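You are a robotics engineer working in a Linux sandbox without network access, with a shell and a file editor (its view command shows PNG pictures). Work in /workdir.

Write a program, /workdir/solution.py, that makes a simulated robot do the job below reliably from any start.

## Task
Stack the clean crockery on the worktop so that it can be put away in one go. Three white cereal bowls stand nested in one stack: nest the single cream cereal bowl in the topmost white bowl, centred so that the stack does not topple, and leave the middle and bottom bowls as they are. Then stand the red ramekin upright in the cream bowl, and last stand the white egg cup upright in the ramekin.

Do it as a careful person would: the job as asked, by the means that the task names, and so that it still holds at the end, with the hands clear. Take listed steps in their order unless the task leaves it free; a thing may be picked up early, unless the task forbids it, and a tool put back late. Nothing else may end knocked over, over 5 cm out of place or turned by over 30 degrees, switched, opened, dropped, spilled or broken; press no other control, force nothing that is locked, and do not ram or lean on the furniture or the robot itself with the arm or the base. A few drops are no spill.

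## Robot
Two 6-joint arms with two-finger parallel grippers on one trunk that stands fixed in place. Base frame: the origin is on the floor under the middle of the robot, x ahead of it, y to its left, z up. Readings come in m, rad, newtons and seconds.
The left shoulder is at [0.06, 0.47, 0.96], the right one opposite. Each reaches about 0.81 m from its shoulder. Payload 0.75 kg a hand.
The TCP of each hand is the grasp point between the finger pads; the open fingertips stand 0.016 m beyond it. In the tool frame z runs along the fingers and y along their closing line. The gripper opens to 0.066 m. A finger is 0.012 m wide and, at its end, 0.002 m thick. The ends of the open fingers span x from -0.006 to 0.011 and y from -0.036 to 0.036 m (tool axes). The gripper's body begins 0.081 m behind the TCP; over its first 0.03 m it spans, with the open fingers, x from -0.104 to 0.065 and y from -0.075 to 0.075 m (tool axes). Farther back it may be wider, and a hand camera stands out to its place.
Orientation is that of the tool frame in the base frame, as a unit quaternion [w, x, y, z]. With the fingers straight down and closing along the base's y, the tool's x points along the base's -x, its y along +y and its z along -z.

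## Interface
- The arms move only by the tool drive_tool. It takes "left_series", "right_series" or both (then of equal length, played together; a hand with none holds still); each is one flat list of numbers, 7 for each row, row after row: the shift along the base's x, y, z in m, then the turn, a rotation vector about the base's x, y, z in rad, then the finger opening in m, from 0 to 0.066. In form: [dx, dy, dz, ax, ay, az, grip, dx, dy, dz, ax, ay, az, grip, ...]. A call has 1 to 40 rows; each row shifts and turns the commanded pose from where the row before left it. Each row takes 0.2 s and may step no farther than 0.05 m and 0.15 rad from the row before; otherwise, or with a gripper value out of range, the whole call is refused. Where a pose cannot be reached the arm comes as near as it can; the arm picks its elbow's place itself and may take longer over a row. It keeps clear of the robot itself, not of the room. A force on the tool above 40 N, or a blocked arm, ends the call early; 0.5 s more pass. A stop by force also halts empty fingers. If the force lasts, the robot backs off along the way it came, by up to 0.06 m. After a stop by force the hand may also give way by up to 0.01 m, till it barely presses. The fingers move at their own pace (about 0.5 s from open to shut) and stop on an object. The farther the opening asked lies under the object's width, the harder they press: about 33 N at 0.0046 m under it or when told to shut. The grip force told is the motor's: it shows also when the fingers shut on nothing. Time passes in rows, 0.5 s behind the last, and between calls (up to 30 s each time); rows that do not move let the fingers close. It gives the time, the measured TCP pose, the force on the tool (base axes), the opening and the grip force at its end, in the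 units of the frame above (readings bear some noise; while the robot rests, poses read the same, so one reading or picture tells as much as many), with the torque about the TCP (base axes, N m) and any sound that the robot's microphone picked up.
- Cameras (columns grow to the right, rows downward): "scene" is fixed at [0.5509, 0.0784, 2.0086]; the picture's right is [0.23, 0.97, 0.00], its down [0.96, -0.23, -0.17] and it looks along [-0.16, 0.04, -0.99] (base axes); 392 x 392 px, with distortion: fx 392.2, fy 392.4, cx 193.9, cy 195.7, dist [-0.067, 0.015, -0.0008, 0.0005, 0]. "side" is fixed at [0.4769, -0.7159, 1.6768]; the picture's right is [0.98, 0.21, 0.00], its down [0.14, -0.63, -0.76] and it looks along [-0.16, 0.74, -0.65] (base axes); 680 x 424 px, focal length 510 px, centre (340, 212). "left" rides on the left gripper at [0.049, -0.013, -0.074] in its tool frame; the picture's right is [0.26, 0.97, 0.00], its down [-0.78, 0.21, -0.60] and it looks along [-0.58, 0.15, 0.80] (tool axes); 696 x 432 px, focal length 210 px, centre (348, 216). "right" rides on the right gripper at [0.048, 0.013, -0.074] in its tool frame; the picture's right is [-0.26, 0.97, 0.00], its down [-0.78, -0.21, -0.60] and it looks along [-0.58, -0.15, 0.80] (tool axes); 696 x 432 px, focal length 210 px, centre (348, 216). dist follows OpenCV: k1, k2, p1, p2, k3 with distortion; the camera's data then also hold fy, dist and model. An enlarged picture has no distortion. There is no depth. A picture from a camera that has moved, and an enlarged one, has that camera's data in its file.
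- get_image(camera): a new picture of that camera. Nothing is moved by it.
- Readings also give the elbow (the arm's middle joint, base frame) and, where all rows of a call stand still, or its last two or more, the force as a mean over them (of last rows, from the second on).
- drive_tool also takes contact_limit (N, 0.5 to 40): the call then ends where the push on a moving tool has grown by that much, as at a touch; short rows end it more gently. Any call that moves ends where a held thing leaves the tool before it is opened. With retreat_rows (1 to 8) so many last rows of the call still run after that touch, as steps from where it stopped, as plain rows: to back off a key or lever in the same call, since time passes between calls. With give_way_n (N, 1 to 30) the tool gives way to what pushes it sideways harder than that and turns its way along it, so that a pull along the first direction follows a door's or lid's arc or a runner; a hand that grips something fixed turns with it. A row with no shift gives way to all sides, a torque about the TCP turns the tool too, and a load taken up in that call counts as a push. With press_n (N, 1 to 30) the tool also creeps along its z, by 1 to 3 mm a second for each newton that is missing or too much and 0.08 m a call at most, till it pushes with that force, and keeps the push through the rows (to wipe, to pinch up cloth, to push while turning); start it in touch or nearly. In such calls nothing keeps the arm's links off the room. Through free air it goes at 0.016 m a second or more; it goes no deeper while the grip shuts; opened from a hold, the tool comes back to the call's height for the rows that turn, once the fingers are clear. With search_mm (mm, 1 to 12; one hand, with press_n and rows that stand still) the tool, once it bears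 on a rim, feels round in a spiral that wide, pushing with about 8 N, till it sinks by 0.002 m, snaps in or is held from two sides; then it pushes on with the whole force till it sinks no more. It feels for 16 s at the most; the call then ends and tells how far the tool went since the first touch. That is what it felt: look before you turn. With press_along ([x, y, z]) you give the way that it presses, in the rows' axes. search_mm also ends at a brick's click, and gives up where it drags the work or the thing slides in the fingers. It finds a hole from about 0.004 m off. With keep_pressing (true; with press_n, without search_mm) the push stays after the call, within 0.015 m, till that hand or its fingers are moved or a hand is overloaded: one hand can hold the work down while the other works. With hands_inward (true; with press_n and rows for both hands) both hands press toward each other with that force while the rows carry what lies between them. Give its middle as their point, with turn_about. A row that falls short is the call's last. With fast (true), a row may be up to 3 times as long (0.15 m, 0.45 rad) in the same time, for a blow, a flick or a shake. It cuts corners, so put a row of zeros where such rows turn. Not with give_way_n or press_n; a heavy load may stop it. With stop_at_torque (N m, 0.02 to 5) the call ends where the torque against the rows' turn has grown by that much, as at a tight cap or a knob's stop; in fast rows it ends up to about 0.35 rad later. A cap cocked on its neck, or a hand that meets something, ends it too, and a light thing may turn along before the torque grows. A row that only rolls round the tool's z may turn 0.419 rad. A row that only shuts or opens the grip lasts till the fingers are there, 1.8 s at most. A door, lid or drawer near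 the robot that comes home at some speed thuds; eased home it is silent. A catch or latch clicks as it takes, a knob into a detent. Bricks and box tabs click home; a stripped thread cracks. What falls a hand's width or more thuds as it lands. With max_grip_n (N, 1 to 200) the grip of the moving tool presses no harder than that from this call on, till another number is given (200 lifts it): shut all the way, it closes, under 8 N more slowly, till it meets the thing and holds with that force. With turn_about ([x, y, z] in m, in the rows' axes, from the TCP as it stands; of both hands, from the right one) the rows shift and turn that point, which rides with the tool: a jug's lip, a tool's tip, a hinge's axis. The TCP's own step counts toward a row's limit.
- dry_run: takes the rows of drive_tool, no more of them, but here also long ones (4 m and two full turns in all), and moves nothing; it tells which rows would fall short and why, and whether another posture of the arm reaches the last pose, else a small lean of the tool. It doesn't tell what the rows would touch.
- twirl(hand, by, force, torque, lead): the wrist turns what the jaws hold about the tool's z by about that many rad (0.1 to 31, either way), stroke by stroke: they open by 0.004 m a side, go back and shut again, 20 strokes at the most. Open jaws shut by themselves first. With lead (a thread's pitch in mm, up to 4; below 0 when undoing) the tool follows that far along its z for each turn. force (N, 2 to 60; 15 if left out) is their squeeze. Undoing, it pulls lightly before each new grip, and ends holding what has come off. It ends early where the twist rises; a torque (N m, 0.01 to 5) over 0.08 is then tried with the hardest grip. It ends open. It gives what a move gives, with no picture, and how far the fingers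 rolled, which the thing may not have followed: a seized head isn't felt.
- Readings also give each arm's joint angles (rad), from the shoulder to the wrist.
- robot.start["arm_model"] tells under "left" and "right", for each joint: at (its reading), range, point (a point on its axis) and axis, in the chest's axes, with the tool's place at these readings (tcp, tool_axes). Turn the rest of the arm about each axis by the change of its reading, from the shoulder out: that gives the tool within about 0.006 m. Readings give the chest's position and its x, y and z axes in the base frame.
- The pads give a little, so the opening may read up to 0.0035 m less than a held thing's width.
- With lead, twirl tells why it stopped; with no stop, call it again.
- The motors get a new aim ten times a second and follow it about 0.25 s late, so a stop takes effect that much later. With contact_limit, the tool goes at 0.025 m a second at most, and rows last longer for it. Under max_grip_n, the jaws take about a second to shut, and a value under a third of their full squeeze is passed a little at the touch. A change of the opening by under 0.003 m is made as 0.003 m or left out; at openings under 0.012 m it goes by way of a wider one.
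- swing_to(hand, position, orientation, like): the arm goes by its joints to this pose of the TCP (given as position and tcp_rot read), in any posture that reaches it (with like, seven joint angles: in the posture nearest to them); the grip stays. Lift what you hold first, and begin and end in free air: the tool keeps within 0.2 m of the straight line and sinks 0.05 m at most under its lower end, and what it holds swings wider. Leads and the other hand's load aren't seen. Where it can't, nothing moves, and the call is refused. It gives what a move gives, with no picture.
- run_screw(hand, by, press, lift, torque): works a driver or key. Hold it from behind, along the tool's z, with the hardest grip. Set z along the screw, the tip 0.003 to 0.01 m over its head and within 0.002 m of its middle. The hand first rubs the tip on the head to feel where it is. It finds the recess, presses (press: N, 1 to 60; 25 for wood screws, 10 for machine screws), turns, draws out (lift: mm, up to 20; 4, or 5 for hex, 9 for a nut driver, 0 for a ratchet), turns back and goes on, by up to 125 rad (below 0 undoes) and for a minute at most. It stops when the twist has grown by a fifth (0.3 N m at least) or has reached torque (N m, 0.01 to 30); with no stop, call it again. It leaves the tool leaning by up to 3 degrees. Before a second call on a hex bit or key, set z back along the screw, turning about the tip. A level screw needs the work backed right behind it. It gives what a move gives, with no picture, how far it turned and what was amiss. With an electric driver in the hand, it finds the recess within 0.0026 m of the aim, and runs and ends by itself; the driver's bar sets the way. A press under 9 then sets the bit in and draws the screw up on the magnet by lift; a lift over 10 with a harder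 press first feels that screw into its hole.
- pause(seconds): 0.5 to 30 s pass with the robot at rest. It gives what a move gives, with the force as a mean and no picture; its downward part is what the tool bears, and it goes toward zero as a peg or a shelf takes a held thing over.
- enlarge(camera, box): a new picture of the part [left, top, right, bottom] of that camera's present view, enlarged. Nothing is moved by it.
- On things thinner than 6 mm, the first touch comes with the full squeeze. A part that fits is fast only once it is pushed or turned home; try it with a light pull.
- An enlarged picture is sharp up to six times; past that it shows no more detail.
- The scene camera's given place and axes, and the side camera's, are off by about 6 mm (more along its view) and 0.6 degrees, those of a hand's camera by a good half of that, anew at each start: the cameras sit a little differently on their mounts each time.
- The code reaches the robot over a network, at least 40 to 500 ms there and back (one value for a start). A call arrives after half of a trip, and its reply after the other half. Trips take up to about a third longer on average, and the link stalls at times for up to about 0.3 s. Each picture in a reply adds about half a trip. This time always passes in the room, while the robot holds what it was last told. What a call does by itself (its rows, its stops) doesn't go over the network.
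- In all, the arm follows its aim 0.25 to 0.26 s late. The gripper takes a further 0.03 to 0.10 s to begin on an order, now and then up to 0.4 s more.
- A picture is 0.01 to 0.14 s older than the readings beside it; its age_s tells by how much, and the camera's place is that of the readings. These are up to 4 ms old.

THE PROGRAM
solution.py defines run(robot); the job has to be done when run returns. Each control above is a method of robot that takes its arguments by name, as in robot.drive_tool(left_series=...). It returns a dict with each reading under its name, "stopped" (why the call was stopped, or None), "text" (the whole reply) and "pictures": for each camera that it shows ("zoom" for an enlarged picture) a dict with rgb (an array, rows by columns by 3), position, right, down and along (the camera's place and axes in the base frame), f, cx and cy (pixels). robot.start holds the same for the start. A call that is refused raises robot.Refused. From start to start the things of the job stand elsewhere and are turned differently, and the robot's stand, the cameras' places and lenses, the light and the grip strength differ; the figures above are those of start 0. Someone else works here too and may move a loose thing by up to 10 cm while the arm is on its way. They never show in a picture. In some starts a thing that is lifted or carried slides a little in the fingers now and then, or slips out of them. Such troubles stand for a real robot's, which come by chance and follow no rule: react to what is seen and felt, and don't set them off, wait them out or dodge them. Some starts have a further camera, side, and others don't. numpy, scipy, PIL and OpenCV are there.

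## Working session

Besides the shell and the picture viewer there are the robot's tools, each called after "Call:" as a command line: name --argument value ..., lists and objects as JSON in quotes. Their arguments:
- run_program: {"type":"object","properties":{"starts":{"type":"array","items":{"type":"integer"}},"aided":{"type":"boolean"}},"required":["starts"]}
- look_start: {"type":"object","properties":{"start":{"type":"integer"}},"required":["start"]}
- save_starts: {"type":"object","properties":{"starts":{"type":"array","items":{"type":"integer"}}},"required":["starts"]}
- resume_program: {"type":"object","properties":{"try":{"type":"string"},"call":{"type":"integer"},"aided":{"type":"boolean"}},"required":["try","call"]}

Start 0 reads:
time: 0.0
left_position: [0.3006, 0.4703, 1.1582]
left_tcp_rot: [-0.003, 0.001, 1.0, 0.0]
left_ft_force: [0.3, 0.3, 0.1]
left_wrist_torque: [-0.04, 0.01, -0.01]
left_finger_gap: 0.0661
left_finger_force: 0.1
left_joint angles: [-0.002, -0.337, 0.0, 1.585, 0.0, 1.899, -0.005]
left_elbow: [0.017, 0.4699, 1.263]
right_position: [0.3004, -0.4704, 1.1585]
right_tcp_rot: [-0.003, -0.001, 1.0, -0.001]
right_ft_force: [0.3, -0.2, -0.2]
right_wrist_torque: [0.01, -0.06, 0.01]
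right_finger_gap: 0.0661
right_finger_force: 0.0
right_joint angles: [0.0, -0.335, 0.0, 1.583, -0.002, 1.901, -0.002]
right_elbow: [0.017, -0.4699, 1.2631]
chest position: [-0.0001, 0.0, 0.9601]
chest axes: [[1.0, 0.0, 0.0], [0.0, 1.0, 0.0], [0.0, 0.0, 1.0]]
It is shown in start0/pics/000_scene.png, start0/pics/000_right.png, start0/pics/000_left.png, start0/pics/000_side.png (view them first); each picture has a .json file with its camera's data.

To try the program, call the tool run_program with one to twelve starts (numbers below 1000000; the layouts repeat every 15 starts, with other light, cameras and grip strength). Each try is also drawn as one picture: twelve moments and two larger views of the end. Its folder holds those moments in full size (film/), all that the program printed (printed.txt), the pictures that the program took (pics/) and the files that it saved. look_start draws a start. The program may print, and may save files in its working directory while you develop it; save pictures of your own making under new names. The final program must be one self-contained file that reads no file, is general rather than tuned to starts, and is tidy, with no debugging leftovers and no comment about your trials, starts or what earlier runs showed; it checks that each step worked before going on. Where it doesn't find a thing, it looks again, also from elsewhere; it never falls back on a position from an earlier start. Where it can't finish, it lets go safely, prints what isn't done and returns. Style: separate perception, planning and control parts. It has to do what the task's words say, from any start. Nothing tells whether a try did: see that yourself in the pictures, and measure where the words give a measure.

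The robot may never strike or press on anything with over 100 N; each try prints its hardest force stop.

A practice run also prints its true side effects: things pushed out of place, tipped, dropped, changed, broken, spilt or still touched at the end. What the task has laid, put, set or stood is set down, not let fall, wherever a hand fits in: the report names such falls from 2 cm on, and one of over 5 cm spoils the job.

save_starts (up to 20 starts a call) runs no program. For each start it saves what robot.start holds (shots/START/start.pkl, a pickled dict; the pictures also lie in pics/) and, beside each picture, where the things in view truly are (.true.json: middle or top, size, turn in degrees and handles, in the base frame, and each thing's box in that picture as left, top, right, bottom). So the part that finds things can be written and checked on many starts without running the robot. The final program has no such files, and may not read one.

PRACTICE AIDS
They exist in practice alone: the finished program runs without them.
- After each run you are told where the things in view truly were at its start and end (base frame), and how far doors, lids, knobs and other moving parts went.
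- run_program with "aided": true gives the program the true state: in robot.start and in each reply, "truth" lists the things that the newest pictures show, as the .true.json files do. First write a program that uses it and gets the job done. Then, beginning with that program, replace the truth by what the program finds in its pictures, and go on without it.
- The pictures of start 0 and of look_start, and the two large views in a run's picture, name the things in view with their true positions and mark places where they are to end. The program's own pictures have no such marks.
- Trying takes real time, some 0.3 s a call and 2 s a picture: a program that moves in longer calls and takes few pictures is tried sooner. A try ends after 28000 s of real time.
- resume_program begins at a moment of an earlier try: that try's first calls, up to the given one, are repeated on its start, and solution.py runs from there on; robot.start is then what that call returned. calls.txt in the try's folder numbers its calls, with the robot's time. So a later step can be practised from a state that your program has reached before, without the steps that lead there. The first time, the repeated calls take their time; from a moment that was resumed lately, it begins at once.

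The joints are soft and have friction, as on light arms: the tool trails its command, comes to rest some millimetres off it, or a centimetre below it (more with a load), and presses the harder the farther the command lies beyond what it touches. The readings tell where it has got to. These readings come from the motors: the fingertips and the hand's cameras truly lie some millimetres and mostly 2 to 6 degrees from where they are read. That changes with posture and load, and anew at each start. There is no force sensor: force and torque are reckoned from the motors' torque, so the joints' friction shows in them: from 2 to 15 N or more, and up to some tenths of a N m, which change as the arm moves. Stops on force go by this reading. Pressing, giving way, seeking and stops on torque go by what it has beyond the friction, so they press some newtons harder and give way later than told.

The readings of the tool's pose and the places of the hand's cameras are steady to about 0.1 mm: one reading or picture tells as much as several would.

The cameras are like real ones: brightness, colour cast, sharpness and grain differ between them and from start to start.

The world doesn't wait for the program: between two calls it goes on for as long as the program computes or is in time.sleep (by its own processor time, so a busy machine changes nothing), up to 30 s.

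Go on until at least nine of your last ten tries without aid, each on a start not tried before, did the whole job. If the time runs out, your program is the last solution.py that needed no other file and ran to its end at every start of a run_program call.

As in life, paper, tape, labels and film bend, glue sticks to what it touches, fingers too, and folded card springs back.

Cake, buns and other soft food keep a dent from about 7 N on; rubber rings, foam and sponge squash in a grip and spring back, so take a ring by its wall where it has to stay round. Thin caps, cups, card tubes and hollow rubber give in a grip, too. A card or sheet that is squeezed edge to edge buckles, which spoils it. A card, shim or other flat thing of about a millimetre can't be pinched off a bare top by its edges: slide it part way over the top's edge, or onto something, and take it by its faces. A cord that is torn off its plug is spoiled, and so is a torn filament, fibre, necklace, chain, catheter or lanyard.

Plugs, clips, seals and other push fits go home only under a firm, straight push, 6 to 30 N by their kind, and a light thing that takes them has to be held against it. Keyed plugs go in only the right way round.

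```bash
cd /workdir; ls -laR . | head -60; for f in start0/pics/*.json; do echo $f; cat $f; echo; done; nproc; free -g; python3 -V; pip list 2>/dev/null
```

```text
.:
total 16
drwxr-xr-x  4 agent agent 4096 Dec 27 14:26 .
drwxr-xr-x 22 root  root  4096 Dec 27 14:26 ..
drwxr-xr-x  2 agent agent 4096 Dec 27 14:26 pics
drwxr-xr-x  3 agent agent 4096 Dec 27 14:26 start0

./pics:
total 8
drwxr-xr-x 2 agent agent 4096 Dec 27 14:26 .
drwxr-xr-x 4 agent agent 4096 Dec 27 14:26 ..

./start0:
total 12
drwxr-xr-x 3 agent agent 4096 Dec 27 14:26 .
drwxr-xr-x 4 agent agent 4096 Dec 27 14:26 ..
drwxr-xr-x 2 agent agent 4096 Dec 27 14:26 pics

./start0/pics:
total 1580
drwxr-xr-x 2 agent agent   4096 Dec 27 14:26 .
drwxr-xr-x 3 agent agent   4096 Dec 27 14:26 ..
-rw-r--r-- 1 agent agent    195 Jan  1  1970 000_left.json
-rw-r--r-- 1 agent agent 457161 Jan  1  1970 000_left.png
-rw-r--r-- 1 agent agent    199 Jan  1  1970 000_right.json
-rw-r--r-- 1 agent agent 357782 Jan  1  1970 000_right.png
-rw-r--r-- 1 agent agent    274 Jan  1  1970 000_scene.json
-rw-r--r-- 1 agent agent 258069 Jan  1  1970 000_scene.png
-rw-r--r-- 1 agent agent    198 Jan  1  1970 000_side.json
-rw-r--r-- 1 agent agent 510101 Jan  1  1970 000_side.png
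start0/pics/000_left.json
{"position": [0.252, 0.4576, 1.2325], "right": [-0.252, 0.9677, 0.0014], "down": [0.7799, 0.2022, 0.5924], "along": [0.573, 0.1504, -0.8056], "f": 210.1, "cx": 348.0, "cy": 216.0, "age_s": 0.045}
start0/pics/000_right.json
{"position": [0.2529, -0.4577, 1.2324], "right": [0.2566, 0.9665, -0.0025], "down": [0.7793, -0.2054, 0.592], "along": [0.5717, -0.1539, -0.806], "f": 210.1, "cx": 348.0, "cy": 216.0, "age_s": 0.031}
start0/pics/000_scene.json
{"position": [0.5509, 0.0784, 2.0086], "right": [0.2348, 0.9721, 0.0], "down": [0.9586, -0.2315, -0.1658], "along": [-0.1611, 0.0389, -0.9862], "f": 392.2, "cx": 193.9, "cy": 195.7, "fy": 392.4, "dist": [-0.067, 0.015, -0.0008, 0.0005, 0], "model": "radial", "age_s": 0.019}
start0/pics/000_side.json
{"position": [0.4769, -0.7159, 1.6768], "right": [0.9767, 0.2148, 0.0], "down": [0.1391, -0.6325, -0.7619], "along": [-0.1637, 0.7442, -0.6476], "f": 509.9, "cx": 340.0, "cy": 212.0, "age_s": 0.044}
2
               total        used        free      shared  buff/cache   available
Mem:               3           0           3           0           0           3
Swap:              0           0           0
Python 3.13.15
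```

View /workdir/start0/pics/000_scene.png

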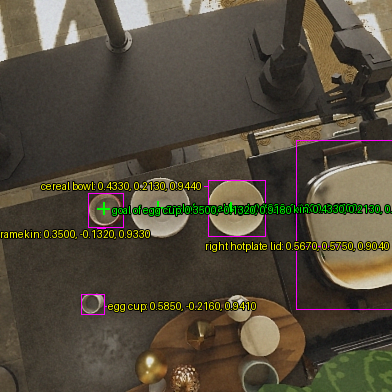

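View /workdir/start0/pics/000_right.png

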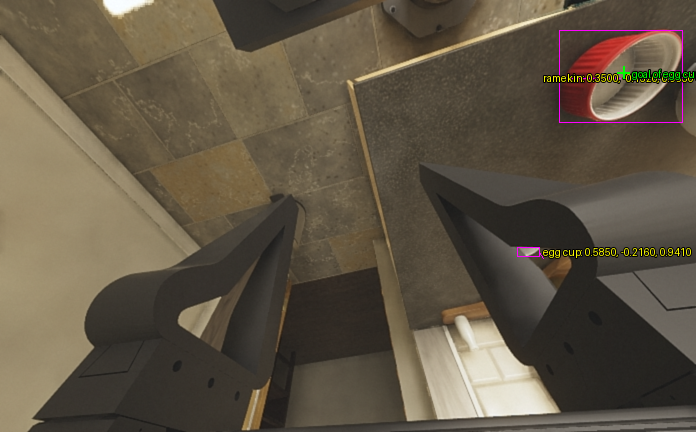

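View /workdir/start0/pics/000_left.png

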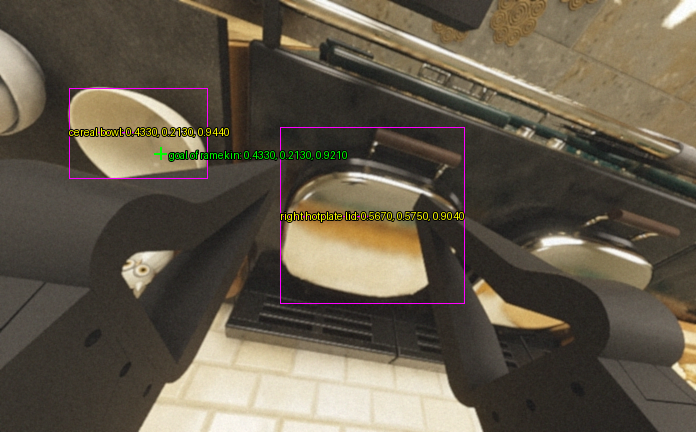

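View /workdir/start0/pics/000_side.png

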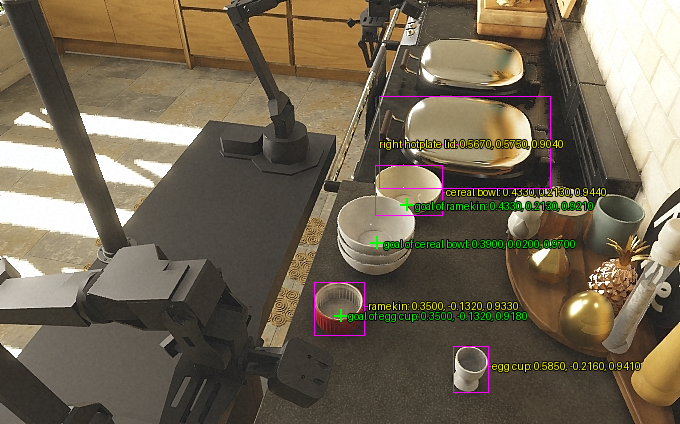

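Call:
save_starts --starts '[0,1,2,3,4,5,6,7,8,9,10,11,12,13,14,15,16,17,18,19]'

```text
shots/0: start.pkl, pics/000_scene.true.json, pics/000_right.true.json, pics/000_left.true.json, pics/000_side.true.json
shots/1: start.pkl, pics/000_scene.true.json, pics/000_right.true.json, pics/000_left.true.json, pics/000_side.true.json
shots/2: start.pkl, pics/000_scene.true.json, pics/000_right.true.json, pics/000_left.true.json, pics/000_side.true.json
shots/3: start.pkl, pics/000_scene.true.json, pics/000_right.true.json, pics/000_left.true.json, pics/000_side.true.json
shots/4: start.pkl, pics/000_scene.true.json, pics/000_right.true.json, pics/000_left.true.json, pics/000_side.true.json
shots/5: start.pkl, pics/000_scene.true.json, pics/000_right.true.json, pics/000_left.true.json, pics/000_side.true.json
shots/6: start.pkl, pics/000_scene.true.json, pics/000_right.true.json, pics/000_left.true.json, pics/000_side.true.json
shots/7: start.pkl, pics/000_scene.true.json, pics/000_right.true.json, pics/000_left.true.json, pics/000_side.true.json
shots/8: start.pkl, pics/000_scene.true.json, pics/000_right.true.json, pics/000_left.true.json, pics/000_side.true.json
shots/9: start.pkl, pics/000_scene.true.json, pics/000_right.true.json, pics/000_left.true.json, pics/000_side.true.json
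shots/10: start.pkl, pics/000_scene.true.json, pics/000_right.true.json, pics/000_left.true.json, pics/000_side.true.json
shots/11: start.pkl, pics/000_scene.true.json, pics/000_right.true.json, pics/000_left.true.json, pics/000_side.true.json
shots/12: start.pkl, pics/000_scene.true.json, pics/000_right.true.json, pics/000_left.true.json, pics/000_side.true.json
shots/13: start.pkl, pics/000_scene.true.json, pics/000_right.true.json, pics/000_left.true.json, pics/000_side.true.json
shots/14: start.pkl, pics/000_scene.true.json, pics/000_right.true.json, pics/000_left.true.json, pics/000_side.true.json
shots/15: start.pkl, pics/000_scene.true.json, pics/000_right.true.json, pics/000_left.true.json, pics/000_side.true.json
shots/16: start.pkl, pics/000_scene.true.json, pics/000_right.true.json, pics/000_left.true.json, pics/000_side.true.json
shots/17: start.pkl, pics/000_scene.true.json, pics/000_right.true.json, pics/000_left.true.json, pics/000_side.true.json
shots/18: start.pkl, pics/000_scene.true.json, pics/000_right.true.json, pics/000_left.true.json, pics/000_side.true.json
shots/19: start.pkl, pics/000_scene.true.json, pics/000_right.true.json, pics/000_left.true.json, pics/000_side.true.json
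```

```bash
cd /workdir; ls shots/0 shots/0/pics; cat shots/0/pics/*.true.json; python3 -c "
import pickle
s=pickle.load(open('shots/0/start.pkl','rb'))
for k,v in s.items():
    if k=='pictures':
        for c,p in v.items():
            print(c,{a:(b if a!='rgb' else b.shape) for a,b in p.items()})
    else: print(k,repr(v))
import numpy,scipy,cv2,PIL
print(numpy.__version__,scipy.__version__,cv2.__version__,PIL.__version__)
"; python3 -c "import matplotlib; print(matplotlib.__version__)"; python3 -c "import mujoco"; which gcc g++
```

```text
shots/0:
pics
start.pkl

shots/0/pics:
000_left.json
000_left.png
000_left.true.json
000_right.json
000_right.png
000_right.true.json
000_scene.json
000_scene.png
000_scene.true.json
000_side.json
000_side.png
000_side.true.json
{"time_s": 0.0, "things": [{"name": "cereal bowl", "centre": [0.433, 0.213, 0.944], "size": [0.15, 0.148, 0.068], "yaw": -107.0, "tilt": 0, "foot_top_z": [0.91, 0.978], "box": [69, 88, 207, 178]}, {"name": "cereal bowl", "top": [0.39, 0.02, 0.967], "size": [0.054, 0.054], "yaw": -90.0}, {"name": "ramekin", "centre": [0.35, -0.132, 0.933], "size": [0.09, 0.088, 0.046], "yaw": -156.0, "tilt": 0, "foot_top_z": [0.91, 0.956]}, {"name": "bowl", "top": [0.433, 0.213, 0.918], "size": [0.054, 0.054], "yaw": -107.0}, {"name": "egg cup", "centre": [0.585, -0.216, 0.941], "size": [0.05, 0.05, 0.062], "yaw": 155.0, "tilt": 0, "foot_top_z": [0.91, 0.972]}, {"name": "ramekin", "top": [0.35, -0.132, 0.918], "size": [0.058, 0.058], "yaw": -156.0}, {"name": "right hotplate lid", "centre": [0.567, 0.575, 0.904], "handles": [[0.333, 0.575, 0.91]], "moves": "turns", "axis": [0.0, 1.0, 0.0], "pivot": [0.775, 0.575, 0.896], "now": -0.0, "shut_open": [0.0, 88.0], "box": [280, 127, 464, 303]}]}{"time_s": 0.0, "things": [{"name":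 "cereal bowl", "centre": [0.433, 0.213, 0.944], "size": [0.15, 0.148, 0.068], "yaw": -107.0, "tilt": 0, "foot_top_z": [0.91, 0.978]}, {"name": "cereal bowl", "top": [0.39, 0.02, 0.967], "size": [0.054, 0.054], "yaw": -90.0}, {"name": "ramekin", "centre": [0.35, -0.132, 0.933], "size": [0.09, 0.088, 0.046], "yaw": -156.0, "tilt": 0, "foot_top_z": [0.91, 0.956], "box": [559, 30, 682, 122]}, {"name": "bowl", "top": [0.433, 0.213, 0.918], "size": [0.054, 0.054], "yaw": -107.0}, {"name": "egg cup", "centre": [0.585, -0.216, 0.941], "size": [0.05, 0.05, 0.062], "yaw": 155.0, "tilt": 0, "foot_top_z": [0.91, 0.972], "box": [517, 247, 539, 256]}, {"name": "ramekin", "top": [0.35, -0.132, 0.918], "size": [0.058, 0.058], "yaw": -156.0}, {"name": "right hotplate lid", "centre": [0.567, 0.575, 0.904], "handles": [[0.333, 0.575, 0.91]], "moves": "turns", "axis": [0.0, 1.0, 0.0], "pivot": [0.775, 0.575, 0.896], "now": -0.0, "shut_open": [0.0, 88.0]}]}{"time_s": 0.0, "things": [{"name": "cereal bowl", "centre": [0.433, 0.213, 0.944], "size": [0.15, 0.148, 0.068], "yaw": -107.0, "tilt": 0, "foot_top_z": [0.91, 0.978], "box": [208, 180, 265, 236]}, {"name": "cereal bowl", "top": [0.39, 0.02, 0.967], "size": [0.054, 0.054], "yaw": -90.0}, {"name": "ramekin", "centre": [0.35, -0.132, 0.933], "size": [0.09, 0.088, 0.046], "yaw": -156.0, "tilt": 0, "foot_top_z": [0.91, 0.956], "box": [88, 193, 123, 227]}, {"name": "bowl", "top": [0.433, 0.213, 0.918], "size": [0.054, 0.054], "yaw": -107.0}, {"name": "egg cup", "centre": [0.585, -0.216, 0.941], "size": [0.05, 0.05, 0.062], "yaw": 155.0, "tilt": 0, "foot_top_z": [0.91, 0.972], "box": [81, 294, 104, 314]}, {"name": "ramekin", "top": [0.35, -0.132, 0.918], "size": [0.058, 0.058], "yaw": -156.0}, {"name": "right hotplate lid", "centre": [0.567, 0.575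, 0.904], "handles": [[0.333, 0.575, 0.91]], "moves": "turns", "axis": [0.0, 1.0, 0.0], "pivot": [0.775, 0.575, 0.896], "now": -0.0, "shut_open": [0.0, 88.0], "box": [296, 140, 397, 309]}]}{"time_s": 0.0, "things": [{"name": "cereal bowl", "centre": [0.433, 0.213, 0.944], "size": [0.15, 0.148, 0.068], "yaw": -107.0, "tilt": 0, "foot_top_z": [0.91, 0.978], "box": [375, 165, 442, 215]}, {"name": "cereal bowl", "top": [0.39, 0.02, 0.967], "size": [0.054, 0.054], "yaw": -90.0}, {"name": "ramekin", "centre": [0.35, -0.132, 0.933], "size": [0.09, 0.088, 0.046], "yaw": -156.0, "tilt": 0, "foot_top_z": [0.91, 0.956], "box": [314, 282, 364, 335]}, {"name": "bowl", "top": [0.433, 0.213, 0.918], "size": [0.054, 0.054], "yaw": -107.0}, {"name": "egg cup", "centre": [0.585, -0.216, 0.941], "size": [0.05, 0.05, 0.062], "yaw": 155.0, "tilt": 0, "foot_top_z": [0.91, 0.972], "box": [453, 346, 488, 392]}, {"name": "ramekin", "top": [0.35, -0.132, 0.918], "size": [0.058, 0.058], "yaw": -156.0}, {"name": "right hotplate lid", "centre": [0.567, 0.575, 0.904], "handles": [[0.333, 0.575, 0.91]], "moves": "turns", "axis": [0.0, 1.0, 0.0], "pivot": [0.775, 0.575, 0.896], "now": -0.0, "shut_open": [0.0, 88.0], "box": [379, 96, 550, 188]}]}stopped None
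text 'time: 0.0\nleft_position: [0.3006, 0.4703, 1.1582]\nleft_tcp_rot: [-0.003, 0.001, 1.0, 0.0]\nleft_ft_force: [0.3, 0.3, 0.1]\nleft_wrist_torque: [-0.04, 0.01, -0.01]\nleft_finger_gap: 0.0661\nleft_finger_force: 0.1\nleft_joint angles: [-0.002, -0.337, 0.0, 1.585, 0.0, 1.899, -0.005]\nleft_elbow: [0.017, 0.4699, 1.263]\nright_position: [0.3004, -0.4704, 1.1585]\nright_tcp_rot: [-0.003, -0.001, 1.0, -0.001]\nright_ft_force: [0.3, -0.2, -0.2]\nright_wrist_torque: [0.01, -0.06, 0.01]\nright_finger_gap: 0.0661\nright_finger_force: 0.0\nright_joint angles: [0.0, -0.335, 0.0, 1.583, -0.002, 1.901, -0.002]\nright_elbow: [0.017, -0.4699, 1.2631]\nchest position: [-0.0001, 0.0, 0.9601]\nchest axes: [[1.0, 0.0, 0.0], [0.0, 1.0, 0.0], [0.0, 0.0, 1.0]]'
time 0.0
left_position [0.3006, 0.4703, 1.1582]
left_tcp_rot [-0.003, 0.001, 1.0, 0.0]
left_ft_force [0.3, 0.3, 0.1]
left_wrist_torque [-0.04, 0.01, -0.01]
left_finger_gap 0.0661
left_finger_force 0.1
left_joint angles [-0.002, -0.337, 0.0, 1.585, 0.0, 1.899, -0.005]
left_elbow [0.017, 0.4699, 1.263]
right_position [0.3004, -0.4704, 1.1585]
right_tcp_rot [-0.003, -0.001, 1.0, -0.001]
right_ft_force [0.3, -0.2, -0.2]
right_wrist_torque [0.01, -0.06, 0.01]
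right_finger_gap 0.0661
right_finger_force 0.0
right_joint angles [0.0, -0.335, 0.0, 1.583, -0.002, 1.901, -0.002]
right_elbow [0.017, -0.4699, 1.2631]
chest position [-0.0001, 0.0, 0.9601]
chest axes [[1.0, 0.0, 0.0], [0.0, 1.0, 0.0], [0.0, 0.0, 1.0]]
scene {'position': array([0.5509, 0.0784, 2.0086]), 'right': array([0.2348, 0.9721, 0.    ]), 'down': array([ 0.9586, -0.2315, -0.1658]), 'along': array([-0.1611,  0.0389, -0.9862]), 'f': 392.2, 'cx': 193.9, 'cy': 195.7, 'fy': 392.4, 'dist': array([-0.067 ,  0.015 , -0.0008,  0.0005,  0.    ]), 'model': 'radial', 'age_s': 0.019, 'rgb': (392, 392, 3)}
right {'position': array([ 0.2529, -0.4577,  1.2324]), 'right': array([ 0.2566,  0.9665, -0.0025]), 'down': array([ 0.7793, -0.2054,  0.592 ]), 'along': array([ 0.5717, -0.1539, -0.806 ]), 'f': 210.1, 'cx': 348.0, 'cy': 216.0, 'age_s': 0.031, 'rgb': (432, 696, 3)}
left {'position': array([0.252 , 0.4576, 1.2325]), 'right': array([-0.252 ,  0.9677,  0.0014]), 'down': array([0.7799, 0.2022, 0.5924]), 'along': array([ 0.573 ,  0.1504, -0.8056]), 'f': 210.1, 'cx': 348.0, 'cy': 216.0, 'age_s': 0.045, 'rgb': (432, 696, 3)}
side {'position': array([ 0.4769, -0.7159,  1.6768]), 'right': array([0.9767, 0.2148, 0.    ]), 'down': array([ 0.1391, -0.6325, -0.7619]), 'along': array([-0.1637,  0.7442, -0.6476]), 'f': 509.9, 'cx': 340.0, 'cy': 212.0, 'age_s': 0.044, 'rgb': (424, 680, 3)}
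arm_model {'left': {'at': [-0.00209, -0.33685, 0.0, 1.58476, -0.00017, 1.89927, -0.00471], 'range': [[-3.05433, 3.05433], [-1.81514, 1.22173], [0.0, 0.0], [0.03491, 3.10669], [-3.05433, 3.05433], [-1.8326, 2.19911], [-3.05433, 3.05433]], 'point': [[0.06, 0.47, -0.048], [0.06, 0.47, 0.0], [0.06, 0.47, 0.0], [0.0171, 0.4699, 0.3028], [0.2067, 0.4703, 0.3663], [0.3016, 0.4705, 0.398], [0.301, 0.4705, 0.2933]], 'axis': [[0.0, 0.0, -1.0], [-0.0021, 1.0, 0.0], [0.0, 0.0, 0.0], [-0.0021, 1.0, 0.0], [-0.9483, -0.002, -0.3173], [-0.0021, 1.0, 0.0001], [0.0056, -0.0001, 1.0]], 'slides': [False, False, False, False, False, False, False], 'tcp': [0.3005, 0.4705, 0.1983], 'tool_axes': [[-1.0, 0.0017, 0.0048], [0.0017, 1.0, 0.0001], [-0.0048, 0.0001, -1.0]]}, 'right': {'at': [0.00035, -0.3358, 0.0, 1.58284, -0.00122, 1.90066, -0.00262], 'range': [[-3.05433, 3.05433], [-1.81514, 1.22173], [0.0, 0.0], [0.03491, 3.10669], [-3.05433, 3.05433], [-1.8326, 2.19911], [-3.05433, 3.05433]], 'point': [[0.06, -0.47, -0.0481], [0.06, -0.47, 0.0], [0.06, -0.47, 0.0], [0.0174, -0.47, 0.3029], [0.207, -0.47, 0.3665], [0.3018, -0.4699, 0.3983], [0.3011, -0.4701, 0.2936]], 'axis': [[0.0, 0.0, 1.0], [-0.0003, 1.0, 0.0], [0.0, 0.0, 0.0], [-0.0003, 1.0, 0.0], [0.948, 0.0003, 0.3182], [0.0001, 1.0, -0.0012], [-0.0061, -0.0012, -1.0]], 'slides': [False, False, False, False, False, False, False], 'tcp': [0.3006, -0.4702, 0.1986], 'tool_axes': [[-1.0, -0.0016, 0.0053], [-0.0016, 1.0, -0.0012], [-0.0053, -0.0012, -1.0]]}}
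2.3.5 1.16.1 4.12.0 12.3.0Traceback (most recent call last):
  File "<string>", line 1, in <module>
    import matplotlib; print(matplotlib.__version__)
    ^^^^^^^^^^^^^^^^^
ModuleNotFoundError: No module named 'matplotlib'
which: no gcc in (/usr/local/sbin:/usr/local/bin:/usr/sbin:/usr/bin:/sbin:/bin)
which: no g++ in (/usr/local/sbin:/usr/local/bin:/usr/sbin:/usr/bin:/sbin:/bin)
```

```bash
cd /workdir; cat > tools_list.py <<'E'
import pickle,json,sys,numpy as np,glob
for i in sorted(int(p.split('/')[1]) for p in glob.glob('shots/*')):
    s=pickle.load(open(f'shots/{i}/start.pkl','rb'))
    t=json.load(open(f'shots/{i}/pics/000_scene.true.json'))['things']
    print(i,list(s['pictures']),'chest',s['chest position'],'L',s['left_position'],'R',s['right_position'], 'scene',s['pictures']['scene']['position'],s['pictures']['scene']['f'],s['pictures']['scene']['rgb'].shape)
    for x in t:
        print('    ',x['name'],x.get('centre') or ('top',x.get('top')),x.get('size'),x.get('foot_top_z'))
E
python3 tools_list.py
python3 - <<'E'
import pickle,numpy as np,cv2
for cam in ['scene','side']:
    ims=[]
    for i in range(20):
        s=pickle.load(open(f'/workdir/shots/{i}/start.pkl','rb'))
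        if cam in s['pictures']:
            im=s['pictures'][cam]['rgb'][:,:,::-1].copy()
            im=cv2.resize(im,(392,392) if cam=='scene' else (490,305))
            cv2.putText(im,str(i),(5,25),0,0.9,(0,255,255),2); ims.append(im)
    n=5 if cam=='scene' else 4
    while len(ims)%n: ims.append(ims[0]*0)
    cv2.imwrite(f'/workdir/pics/all_{cam}.png',np.vstack([np.hstack(ims[k:k+n]) for k in range(0,len(ims),n)]))
E
```

```text
0 ['scene', 'right', 'left', 'side'] chest [-0.0001, 0.0, 0.9601] L [0.3006, 0.4703, 1.1582] R [0.3004, -0.4704, 1.1585] scene [0.5509 0.0784 2.0086] 392.2 (392, 392, 3)
     cereal bowl [0.433, 0.213, 0.944] [0.15, 0.148, 0.068] [0.91, 0.978]
     cereal bowl ('top', [0.39, 0.02, 0.967]) [0.054, 0.054] None
     ramekin [0.35, -0.132, 0.933] [0.09, 0.088, 0.046] [0.91, 0.956]
     bowl ('top', [0.433, 0.213, 0.918]) [0.054, 0.054] None
     egg cup [0.585, -0.216, 0.941] [0.05, 0.05, 0.062] [0.91, 0.972]
     ramekin ('top', [0.35, -0.132, 0.918]) [0.058, 0.058] None
     right hotplate lid [0.567, 0.575, 0.904] None None
1 ['scene', 'right', 'left', 'side'] chest [-0.0002, -0.0001, 0.96] L [0.3004, 0.4697, 1.158] R [0.2743, -0.3161, 1.216] scene [ 0.4106 -0.3461  1.9699] 402.0 (392, 392, 3)
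     cereal bowl [0.456, 0.029, 0.944] [0.15, 0.148, 0.068] [0.91, 0.978]
     cereal bowl ('top', [0.39, -0.164, 0.967]) [0.054, 0.054] None
     ramekin [0.335, -0.385, 0.933] [0.09, 0.088, 0.046] [0.91, 0.956]
     bowl ('top', [0.456, 0.029, 0.918]) [0.054, 0.054] None
     egg cup [0.528, -0.273, 0.941] [0.05, 0.05, 0.062] [0.91, 0.972]
     ramekin ('top', [0.335, -0.385, 0.918]) [0.058, 0.058] None
     cereal bowl [0.39, -0.164, 0.993] [0.15, 0.148, 0.068] [0.959, 1.027]
     cereal bowl [0.39, -0.164, 0.969] [0.15, 0.148, 0.068] [0.935, 1.003]
     cereal bowl [0.39, -0.164, 0.944] [0.15, 0.148, 0.068] [0.91, 0.978]
     right hotplate lid [0.567, 0.525, 0.904] None None
2 ['scene', 'right', 'left', 'side'] chest [0.0, 0.0001, 0.9599] L [0.2999, 0.4705, 1.1585] R [0.2629, -0.2381, 1.2155] scene [0.6345 0.1882 1.9906] 306.5 (392, 392, 3)
     cereal bowl [0.469, 0.066, 0.944] [0.15, 0.148, 0.068] [0.91, 0.978]
     cereal bowl ('top', [0.44, -0.19, 0.967]) [0.054, 0.054] None
     ramekin [0.478, -0.34, 0.933] [0.09, 0.088, 0.046] [0.91, 0.956]
     bowl ('top', [0.469, 0.066, 0.918]) [0.054, 0.054] None
     egg cup [0.622, -0.258, 0.941] [0.05, 0.05, 0.062] [0.91, 0.972]
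     ramekin ('top', [0.478, -0.34, 0.918]) [0.058, 0.058] None
     cereal bowl [0.44, -0.19, 0.993] [0.15, 0.148, 0.068] [0.959, 1.027]
     cereal bowl [0.44, -0.19, 0.969] [0.15, 0.148, 0.068] [0.935, 1.003]
     cereal bowl [0.44, -0.19, 0.944] [0.15, 0.148, 0.068] [0.91, 0.978]
     right hotplate lid [0.617, 0.575, 0.904] None None
3 ['scene', 'right', 'left', 'side'] chest [-0.0, -0.0002, 0.9601] L [0.3004, 0.4703, 1.158] R [0.2443, -0.1569, 1.2144] scene [ 0.0781 -0.067   2.3304] 488.0 (392, 392, 3)
     cereal bowl [0.62, 0.135, 0.944] [0.15, 0.148, 0.068] [0.91, 0.978]
     cereal bowl ('top', [0.551, -0.13, 0.967]) [0.054, 0.054] None
     ramekin [0.411, -0.314, 0.933] [0.09, 0.088, 0.046] [0.91, 0.956]
     bowl ('top', [0.62, 0.135, 0.918]) [0.054, 0.054] None
     egg cup [0.646, -0.313, 0.941] [0.05, 0.05, 0.062] [0.91, 0.972]
     ramekin ('top', [0.411, -0.314, 0.918]) [0.058, 0.058] None
     cereal bowl [0.551, -0.13, 0.993] [0.15, 0.148, 0.068] [0.959, 1.027]
     cereal bowl [0.551, -0.13, 0.969] [0.15, 0.148, 0.068] [0.935, 1.003]
     cereal bowl [0.551, -0.13, 0.944] [0.15, 0.148, 0.068] [0.91, 0.978]
     right hotplate lid [0.667, 0.525, 0.904] None None
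4 ['scene', 'right', 'left', 'side'] chest [-0.0001, -0.0, 0.9599] L [0.3004, 0.4695, 1.1582] R [0.2438, -0.1573, 1.2147] scene [ 0.4001 -0.2132  1.9844] 350.0 (392, 392, 3)
     cereal bowl [0.38, 0.169, 0.944] [0.15, 0.148, 0.068] [0.91, 0.978]
     cereal bowl ('top', [0.349, -0.08, 0.967]) [0.054, 0.054] None
     ramekin [0.319, -0.333, 0.933] [0.09, 0.088, 0.046] [0.91, 0.956]
     bowl ('top', [0.38, 0.169, 0.918]) [0.054, 0.054] None
     egg cup [0.517, -0.269, 0.941] [0.05, 0.05, 0.062] [0.91, 0.972]
     ramekin ('top', [0.319, -0.333, 0.918]) [0.058, 0.058] None
     cereal bowl [0.349, -0.08, 0.993] [0.15, 0.148, 0.068] [0.959, 1.027]
     cereal bowl [0.349, -0.08, 0.969] [0.15, 0.148, 0.068] [0.935, 1.003]
     cereal bowl [0.349, -0.08, 0.944] [0.15, 0.148, 0.068] [0.91, 0.978]
     right hotplate lid [0.567, 0.575, 0.904] None None
5 ['scene', 'right', 'left', 'side'] chest [-0.0001, -0.0002, 0.9601] L [0.3002, 0.4698, 1.158] R [0.3005, -0.4701, 1.1581] scene [0.5125 0.2661 1.9822] 451.5 (392, 392, 3)
     cereal bowl [0.472, 0.166, 0.944] [0.15, 0.148, 0.068] [0.91, 0.978]
     cereal bowl ('top', [0.423, -0.03, 0.967]) [0.054, 0.054] None
     ramekin [0.349, -0.268, 0.933] [0.09, 0.088, 0.046] [0.91, 0.956]
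     bowl ('top', [0.472, 0.166, 0.918]) [0.054, 0.054] None
     egg cup [0.606, -0.161, 0.941] [0.05, 0.05, 0.062] [0.91, 0.972]
     ramekin ('top', [0.349, -0.268, 0.918]) [0.058, 0.058] None
     right hotplate lid [0.567, 0.625, 0.904] None None
6 ['scene', 'right', 'left', 'side'] chest [-0.0002, 0.0, 0.9599] L [0.3003, 0.4699, 1.1579] R [0.2642, -0.2366, 1.2157] scene [0.7517 0.3634 2.2888] 488.0 (392, 392, 3)
     cereal bowl [0.498, -0.007, 0.944] [0.15, 0.148, 0.068] [0.91, 0.978]
     cereal bowl ('top', [0.44, -0.212, 0.967]) [0.054, 0.054] None
     ramekin [0.379, -0.402, 0.933] [0.09, 0.088, 0.046] [0.91, 0.956]
     bowl ('top', [0.498, -0.007, 0.918]) [0.054, 0.054] None
     egg cup [0.487, -0.392, 0.941] [0.05, 0.05, 0.062] [0.91, 0.972]
     ramekin ('top', [0.379, -0.402, 0.918]) [0.058, 0.058] None
     cereal bowl [0.44, -0.212, 0.993] [0.15, 0.148, 0.068] [0.959, 1.027]
     cereal bowl [0.44, -0.212, 0.969] [0.15, 0.148, 0.068] [0.935, 1.003]
     cereal bowl [0.44, -0.212, 0.944] [0.15, 0.148, 0.068] [0.91, 0.978]
     right hotplate lid [0.617, 0.575, 0.904] None None
7 ['scene', 'right', 'left', 'side'] chest [-0.0, 0.0, 0.96] L [0.3003, 0.47, 1.1584] R [0.3005, -0.4695, 1.1579] scene [ 0.6069 -0.1227  1.9849] 289.6 (392, 392, 3)
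     cereal bowl [0.5, 0.261, 0.944] [0.15, 0.148, 0.068] [0.91, 0.978]
     cereal bowl ('top', [0.39, 0.027, 0.967]) [0.054, 0.054] None
     ramekin [0.333, -0.202, 0.933] [0.09, 0.088, 0.046] [0.91, 0.956]
     bowl ('top', [0.5, 0.261, 0.918]) [0.054, 0.054] None
     egg cup [0.512, -0.034, 0.941] [0.05, 0.05, 0.062] [0.91, 0.972]
     ramekin ('top', [0.333, -0.202, 0.918]) [0.058, 0.058] None
     right hotplate lid [0.567, 0.625, 0.904] None None
8 ['scene', 'right', 'left', 'side'] chest [-0.0001, -0.0001, 0.9599] L [0.3002, 0.4704, 1.158] R [0.3006, -0.4697, 1.1584] scene [6.4480e-01 4.0000e-04 1.9831e+00] 279.4 (392, 392, 3)
     cereal bowl [0.523, 0.262, 0.944] [0.15, 0.148, 0.068] [0.91, 0.978]
     cereal bowl ('top', [0.35, 0.07, 0.967]) [0.054, 0.054] None
     ramekin [0.323, -0.197, 0.933] [0.09, 0.088, 0.046] [0.91, 0.956]
     bowl ('top', [0.523, 0.262, 0.918]) [0.054, 0.054] None
     egg cup [0.442, -0.067, 0.941] [0.05, 0.05, 0.062] [0.91, 0.972]
     ramekin ('top', [0.323, -0.197, 0.918]) [0.058, 0.058] None
     cereal bowl [0.35, 0.07, 0.993] [0.15, 0.148, 0.068] [0.959, 1.027]
     cereal bowl [0.35, 0.07, 0.969] [0.15, 0.148, 0.068] [0.935, 1.003]
     right hotplate lid [0.567, 0.725, 0.904] None None
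9 ['scene', 'right', 'left', 'side'] chest [-0.0001, -0.0, 0.9598] L [0.3005, 0.4698, 1.1582] R [0.3011, -0.2909, 1.2158] scene [0.6112 0.2377 1.9841] 426.6 (392, 392, 3)
     cereal bowl [0.412, 0.048, 0.944] [0.15, 0.148, 0.068] [0.91, 0.978]
     cereal bowl ('top', [0.39, -0.26, 0.967]) [0.054, 0.054] None
     ramekin [0.328, -0.416, 0.933] [0.09, 0.088, 0.046] [0.91, 0.956]
     bowl ('top', [0.412, 0.048, 0.918]) [0.054, 0.054] None
     egg cup [0.55, -0.329, 0.941] [0.05, 0.05, 0.062] [0.91, 0.972]
     ramekin ('top', [0.328, -0.416, 0.918]) [0.058, 0.058] None
     cereal bowl [0.39, -0.26, 0.993] [0.15, 0.148, 0.068] [0.959, 1.027]
     cereal bowl [0.39, -0.26, 0.969] [0.15, 0.148, 0.068] [0.935, 1.003]
     cereal bowl [0.39, -0.26, 0.944] [0.15, 0.148, 0.068] [0.91, 0.978]
     right hotplate lid [0.567, 0.525, 0.904] None None
10 ['scene', 'right', 'left', 'side'] chest [-0.0002, -0.0, 0.9599] L [0.3002, 0.47, 1.1583] R [0.2843, -0.2113, 1.2158] scene [ 0.3271 -0.1931  2.0483] 471.2 (392, 392, 3)
     cereal bowl [0.432, 0.129, 0.944] [0.15, 0.148, 0.068] [0.91, 0.978]
     cereal bowl ('top', [0.394, -0.13, 0.967]) [0.054, 0.054] None
     ramekin [0.383, -0.344, 0.933] [0.09, 0.088, 0.046] [0.91, 0.956]
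     bowl ('top', [0.432, 0.129, 0.918]) [0.054, 0.054] None
     egg cup [0.557, -0.39, 0.941] [0.05, 0.05, 0.062] [0.91, 0.972]
     ramekin ('top', [0.383, -0.344, 0.918]) [0.058, 0.058] None
     cereal bowl [0.394, -0.13, 0.993] [0.15, 0.148, 0.068] [0.959, 1.027]
     cereal bowl [0.394, -0.13, 0.969] [0.15, 0.148, 0.068] [0.935, 1.003]
     cereal bowl [0.394, -0.13, 0.944] [0.15, 0.148, 0.068] [0.91, 0.978]
     right hotplate lid [0.617, 0.525, 0.904] None None
11 ['scene', 'right', 'left', 'side'] chest [0.0001, 0.0001, 0.96] L [0.3002, 0.47, 1.1586] R [0.3005, -0.4696, 1.1581] scene [ 0.6082 -0.0572  2.0287] 274.6 (392, 392, 3)
     cereal bowl [0.594, 0.227, 0.944] [0.15, 0.148, 0.068] [0.91, 0.978]
     cereal bowl ('top', [0.529, -0.03, 0.967]) [0.054, 0.054] None
     ramekin [0.427, -0.175, 0.933] [0.09, 0.088, 0.046] [0.91, 0.956]
     bowl ('top', [0.594, 0.227, 0.918]) [0.054, 0.054] None
     egg cup [0.559, -0.254, 0.941] [0.05, 0.05, 0.062] [0.91, 0.972]
     ramekin ('top', [0.427, -0.175, 0.918]) [0.058, 0.058] None
     right hotplate lid [0.617, 0.625, 0.904] None None
12 ['scene', 'right', 'left', 'side'] chest [0.0, 0.0, 0.96] L [0.3004, 0.4703, 1.1587] R [0.3003, -0.47, 1.1582] scene [ 0.4604 -0.0055  2.0198] 448.1 (392, 392, 3)
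     cereal bowl [0.41, 0.232, 0.944] [0.15, 0.148, 0.068] [0.91, 0.978]
     cereal bowl ('top', [0.39, -0.015, 0.967]) [0.054, 0.054] None
     ramekin [0.326, -0.232, 0.933] [0.09, 0.088, 0.046] [0.91, 0.956]
     bowl ('top', [0.41, 0.232, 0.918]) [0.054, 0.054] None
     egg cup [0.549, -0.18, 0.941] [0.05, 0.05, 0.062] [0.91, 0.972]
     ramekin ('top', [0.326, -0.232, 0.918]) [0.058, 0.058] None
     right hotplate lid [0.567, 0.725, 0.904] None None
13 ['scene', 'right', 'left', 'side'] chest [0.0, -0.0, 0.9601] L [0.3005, 0.4694, 1.1579] R [0.2804, -0.216, 1.2154] scene [ 0.593  -0.0484  1.9999] 317.6 (392, 392, 3)
     cereal bowl [0.517, 0.062, 0.944] [0.15, 0.148, 0.068] [0.91, 0.978]
     cereal bowl ('top', [0.39, -0.16, 0.967]) [0.054, 0.054] None
     ramekin [0.358, -0.313, 0.933] [0.09, 0.088, 0.046] [0.91, 0.956]
     bowl ('top', [0.517, 0.062, 0.918]) [0.054, 0.054] None
     egg cup [0.537, -0.321, 0.941] [0.05, 0.05, 0.062] [0.91, 0.972]
     ramekin ('top', [0.358, -0.313, 0.918]) [0.058, 0.058] None
     cereal bowl [0.39, -0.16, 0.993] [0.15, 0.148, 0.068] [0.959, 1.027]
     cereal bowl [0.39, -0.16, 0.969] [0.15, 0.148, 0.068] [0.935, 1.003]
     cereal bowl [0.39, -0.16, 0.944] [0.15, 0.148, 0.068] [0.91, 0.978]
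     right hotplate lid [0.567, 0.575, 0.904] None None
14 ['scene', 'right', 'left', 'side'] chest [0.0001, 0.0001, 0.96] L [0.3003, 0.47, 1.1583] R [0.2824, -0.214, 1.2153] scene [0.6503 0.2111 1.9664] 324.8 (392, 392, 3)
     cereal bowl [0.512, 0.136, 0.944] [0.15, 0.148, 0.068] [0.91, 0.978]
     cereal bowl ('top', [0.355, -0.13, 0.967]) [0.054, 0.054] None
     ramekin [0.394, -0.265, 0.933] [0.09, 0.088, 0.046] [0.91, 0.956]
     bowl ('top', [0.512, 0.136, 0.918]) [0.054, 0.054] None
     egg cup [0.573, -0.26, 0.941] [0.05, 0.05, 0.062] [0.91, 0.972]
     ramekin ('top', [0.394, -0.265, 0.918]) [0.058, 0.058] None
     cereal bowl [0.355, -0.13, 0.993] [0.15, 0.148, 0.068] [0.959, 1.027]
     cereal bowl [0.355, -0.13, 0.969] [0.15, 0.148, 0.068] [0.935, 1.003]
     cereal bowl [0.355, -0.13, 0.944] [0.15, 0.148, 0.068] [0.91, 0.978]
     right hotplate lid [0.567, 0.525, 0.904] None None
15 ['scene', 'right', 'left', 'side'] chest [-0.0001, 0.0001, 0.9601] L [0.3001, 0.4706, 1.1581] R [0.3004, -0.4704, 1.1586] scene [ 0.2156 -0.0441  2.0198] 429.7 (392, 392, 3)
     cereal bowl [0.433, 0.213, 0.944] [0.15, 0.148, 0.068] [0.91, 0.978]
     cereal bowl ('top', [0.39, 0.02, 0.967]) [0.054, 0.054] None
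     ramekin [0.35, -0.132, 0.933] [0.09, 0.088, 0.046] [0.91, 0.956]
     bowl ('top', [0.433, 0.213, 0.918]) [0.054, 0.054] None
     egg cup [0.585, -0.216, 0.941] [0.05, 0.05, 0.062] [0.91, 0.972]
     ramekin ('top', [0.35, -0.132, 0.918]) [0.058, 0.058] None
     right hotplate lid [0.567, 0.575, 0.904] None None
16 ['scene', 'right', 'left', 'side'] chest [-0.0, 0.0001, 0.96] L [0.3002, 0.4695, 1.158] R [0.3002, -0.3496, 1.2162] scene [0.6207 0.2105 1.9782] 314.5 (392, 392, 3)
     cereal bowl [0.456, 0.029, 0.944] [0.15, 0.148, 0.068] [0.91, 0.978]
     cereal bowl ('top', [0.39, -0.164, 0.967]) [0.054, 0.054] None
     ramekin [0.335, -0.385, 0.933] [0.09, 0.088, 0.046] [0.91, 0.956]
     bowl ('top', [0.456, 0.029, 0.918]) [0.054, 0.054] None
     egg cup [0.528, -0.273, 0.941] [0.05, 0.05, 0.062] [0.91, 0.972]
     ramekin ('top', [0.335, -0.385, 0.918]) [0.058, 0.058] None
     cereal bowl [0.39, -0.164, 0.993] [0.15, 0.148, 0.068] [0.959, 1.027]
     cereal bowl [0.39, -0.164, 0.969] [0.15, 0.148, 0.068] [0.935, 1.003]
     cereal bowl [0.39, -0.164, 0.944] [0.15, 0.148, 0.068] [0.91, 0.978]
     right hotplate lid [0.567, 0.525, 0.904] None None
17 ['scene', 'right', 'left', 'side'] chest [0.0, 0.0001, 0.9602] L [0.3, 0.4702, 1.1584] R [0.2854, -0.2111, 1.2152] scene [0.1721 0.2426 2.3287] 488.0 (392, 392, 3)
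     cereal bowl [0.469, 0.066, 0.944] [0.15, 0.148, 0.068] [0.91, 0.978]
     cereal bowl ('top', [0.44, -0.19, 0.967]) [0.054, 0.054] None
     ramekin [0.478, -0.34, 0.933] [0.09, 0.088, 0.046] [0.91, 0.956]
     bowl ('top', [0.469, 0.066, 0.918]) [0.054, 0.054] None
     egg cup [0.622, -0.258, 0.941] [0.05, 0.05, 0.062] [0.91, 0.972]
     ramekin ('top', [0.478, -0.34, 0.918]) [0.058, 0.058] None
     cereal bowl [0.44, -0.19, 0.993] [0.15, 0.148, 0.068] [0.959, 1.027]
     cereal bowl [0.44, -0.19, 0.969] [0.15, 0.148, 0.068] [0.935, 1.003]
     cereal bowl [0.44, -0.19, 0.944] [0.15, 0.148, 0.068] [0.91, 0.978]
     right hotplate lid [0.617, 0.575, 0.904] None None
18 ['scene', 'right', 'left', 'side'] chest [0.0, 0.0001, 0.9599] L [0.3004, 0.4703, 1.1577] R [0.3008, -0.4699, 1.1583] scene [0.2833 0.0692 2.0335] 382.2 (392, 392, 3)
     cereal bowl [0.62, 0.135, 0.944] [0.15, 0.148, 0.068] [0.91, 0.978]
     cereal bowl ('top', [0.551, -0.13, 0.967]) [0.054, 0.054] None
     ramekin [0.411, -0.314, 0.933] [0.09, 0.088, 0.046] [0.91, 0.956]
     bowl ('top', [0.62, 0.135, 0.918]) [0.054, 0.054] None
     egg cup [0.646, -0.313, 0.941] [0.05, 0.05, 0.062] [0.91, 0.972]
     ramekin ('top', [0.411, -0.314, 0.918]) [0.058, 0.058] None
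     right hotplate lid [0.667, 0.525, 0.904] None None
19 ['scene', 'right', 'left', 'side'] chest [-0.0, -0.0002, 0.9602] L [0.3004, 0.4696, 1.1581] R [0.2785, -0.2189, 1.2159] scene [0.4678 0.1065 2.0078] 394.4 (392, 392, 3)
     cereal bowl [0.38, 0.169, 0.944] [0.15, 0.148, 0.068] [0.91, 0.978]
     cereal bowl ('top', [0.349, -0.08, 0.967]) [0.054, 0.054] None
     ramekin [0.319, -0.333, 0.933] [0.09, 0.088, 0.046] [0.91, 0.956]
     bowl ('top', [0.38, 0.169, 0.918]) [0.054, 0.054] None
     egg cup [0.517, -0.269, 0.941] [0.05, 0.05, 0.062] [0.91, 0.972]
     ramekin ('top', [0.319, -0.333, 0.918]) [0.058, 0.058] None
     cereal bowl [0.349, -0.08, 0.993] [0.15, 0.148, 0.068] [0.959, 1.027]
     cereal bowl [0.349, -0.08, 0.969] [0.15, 0.148, 0.068] [0.935, 1.003]
     cereal bowl [0.349, -0.08, 0.944] [0.15, 0.148, 0.068] [0.91, 0.978]
     right hotplate lid [0.567, 0.575, 0.904] None None
```

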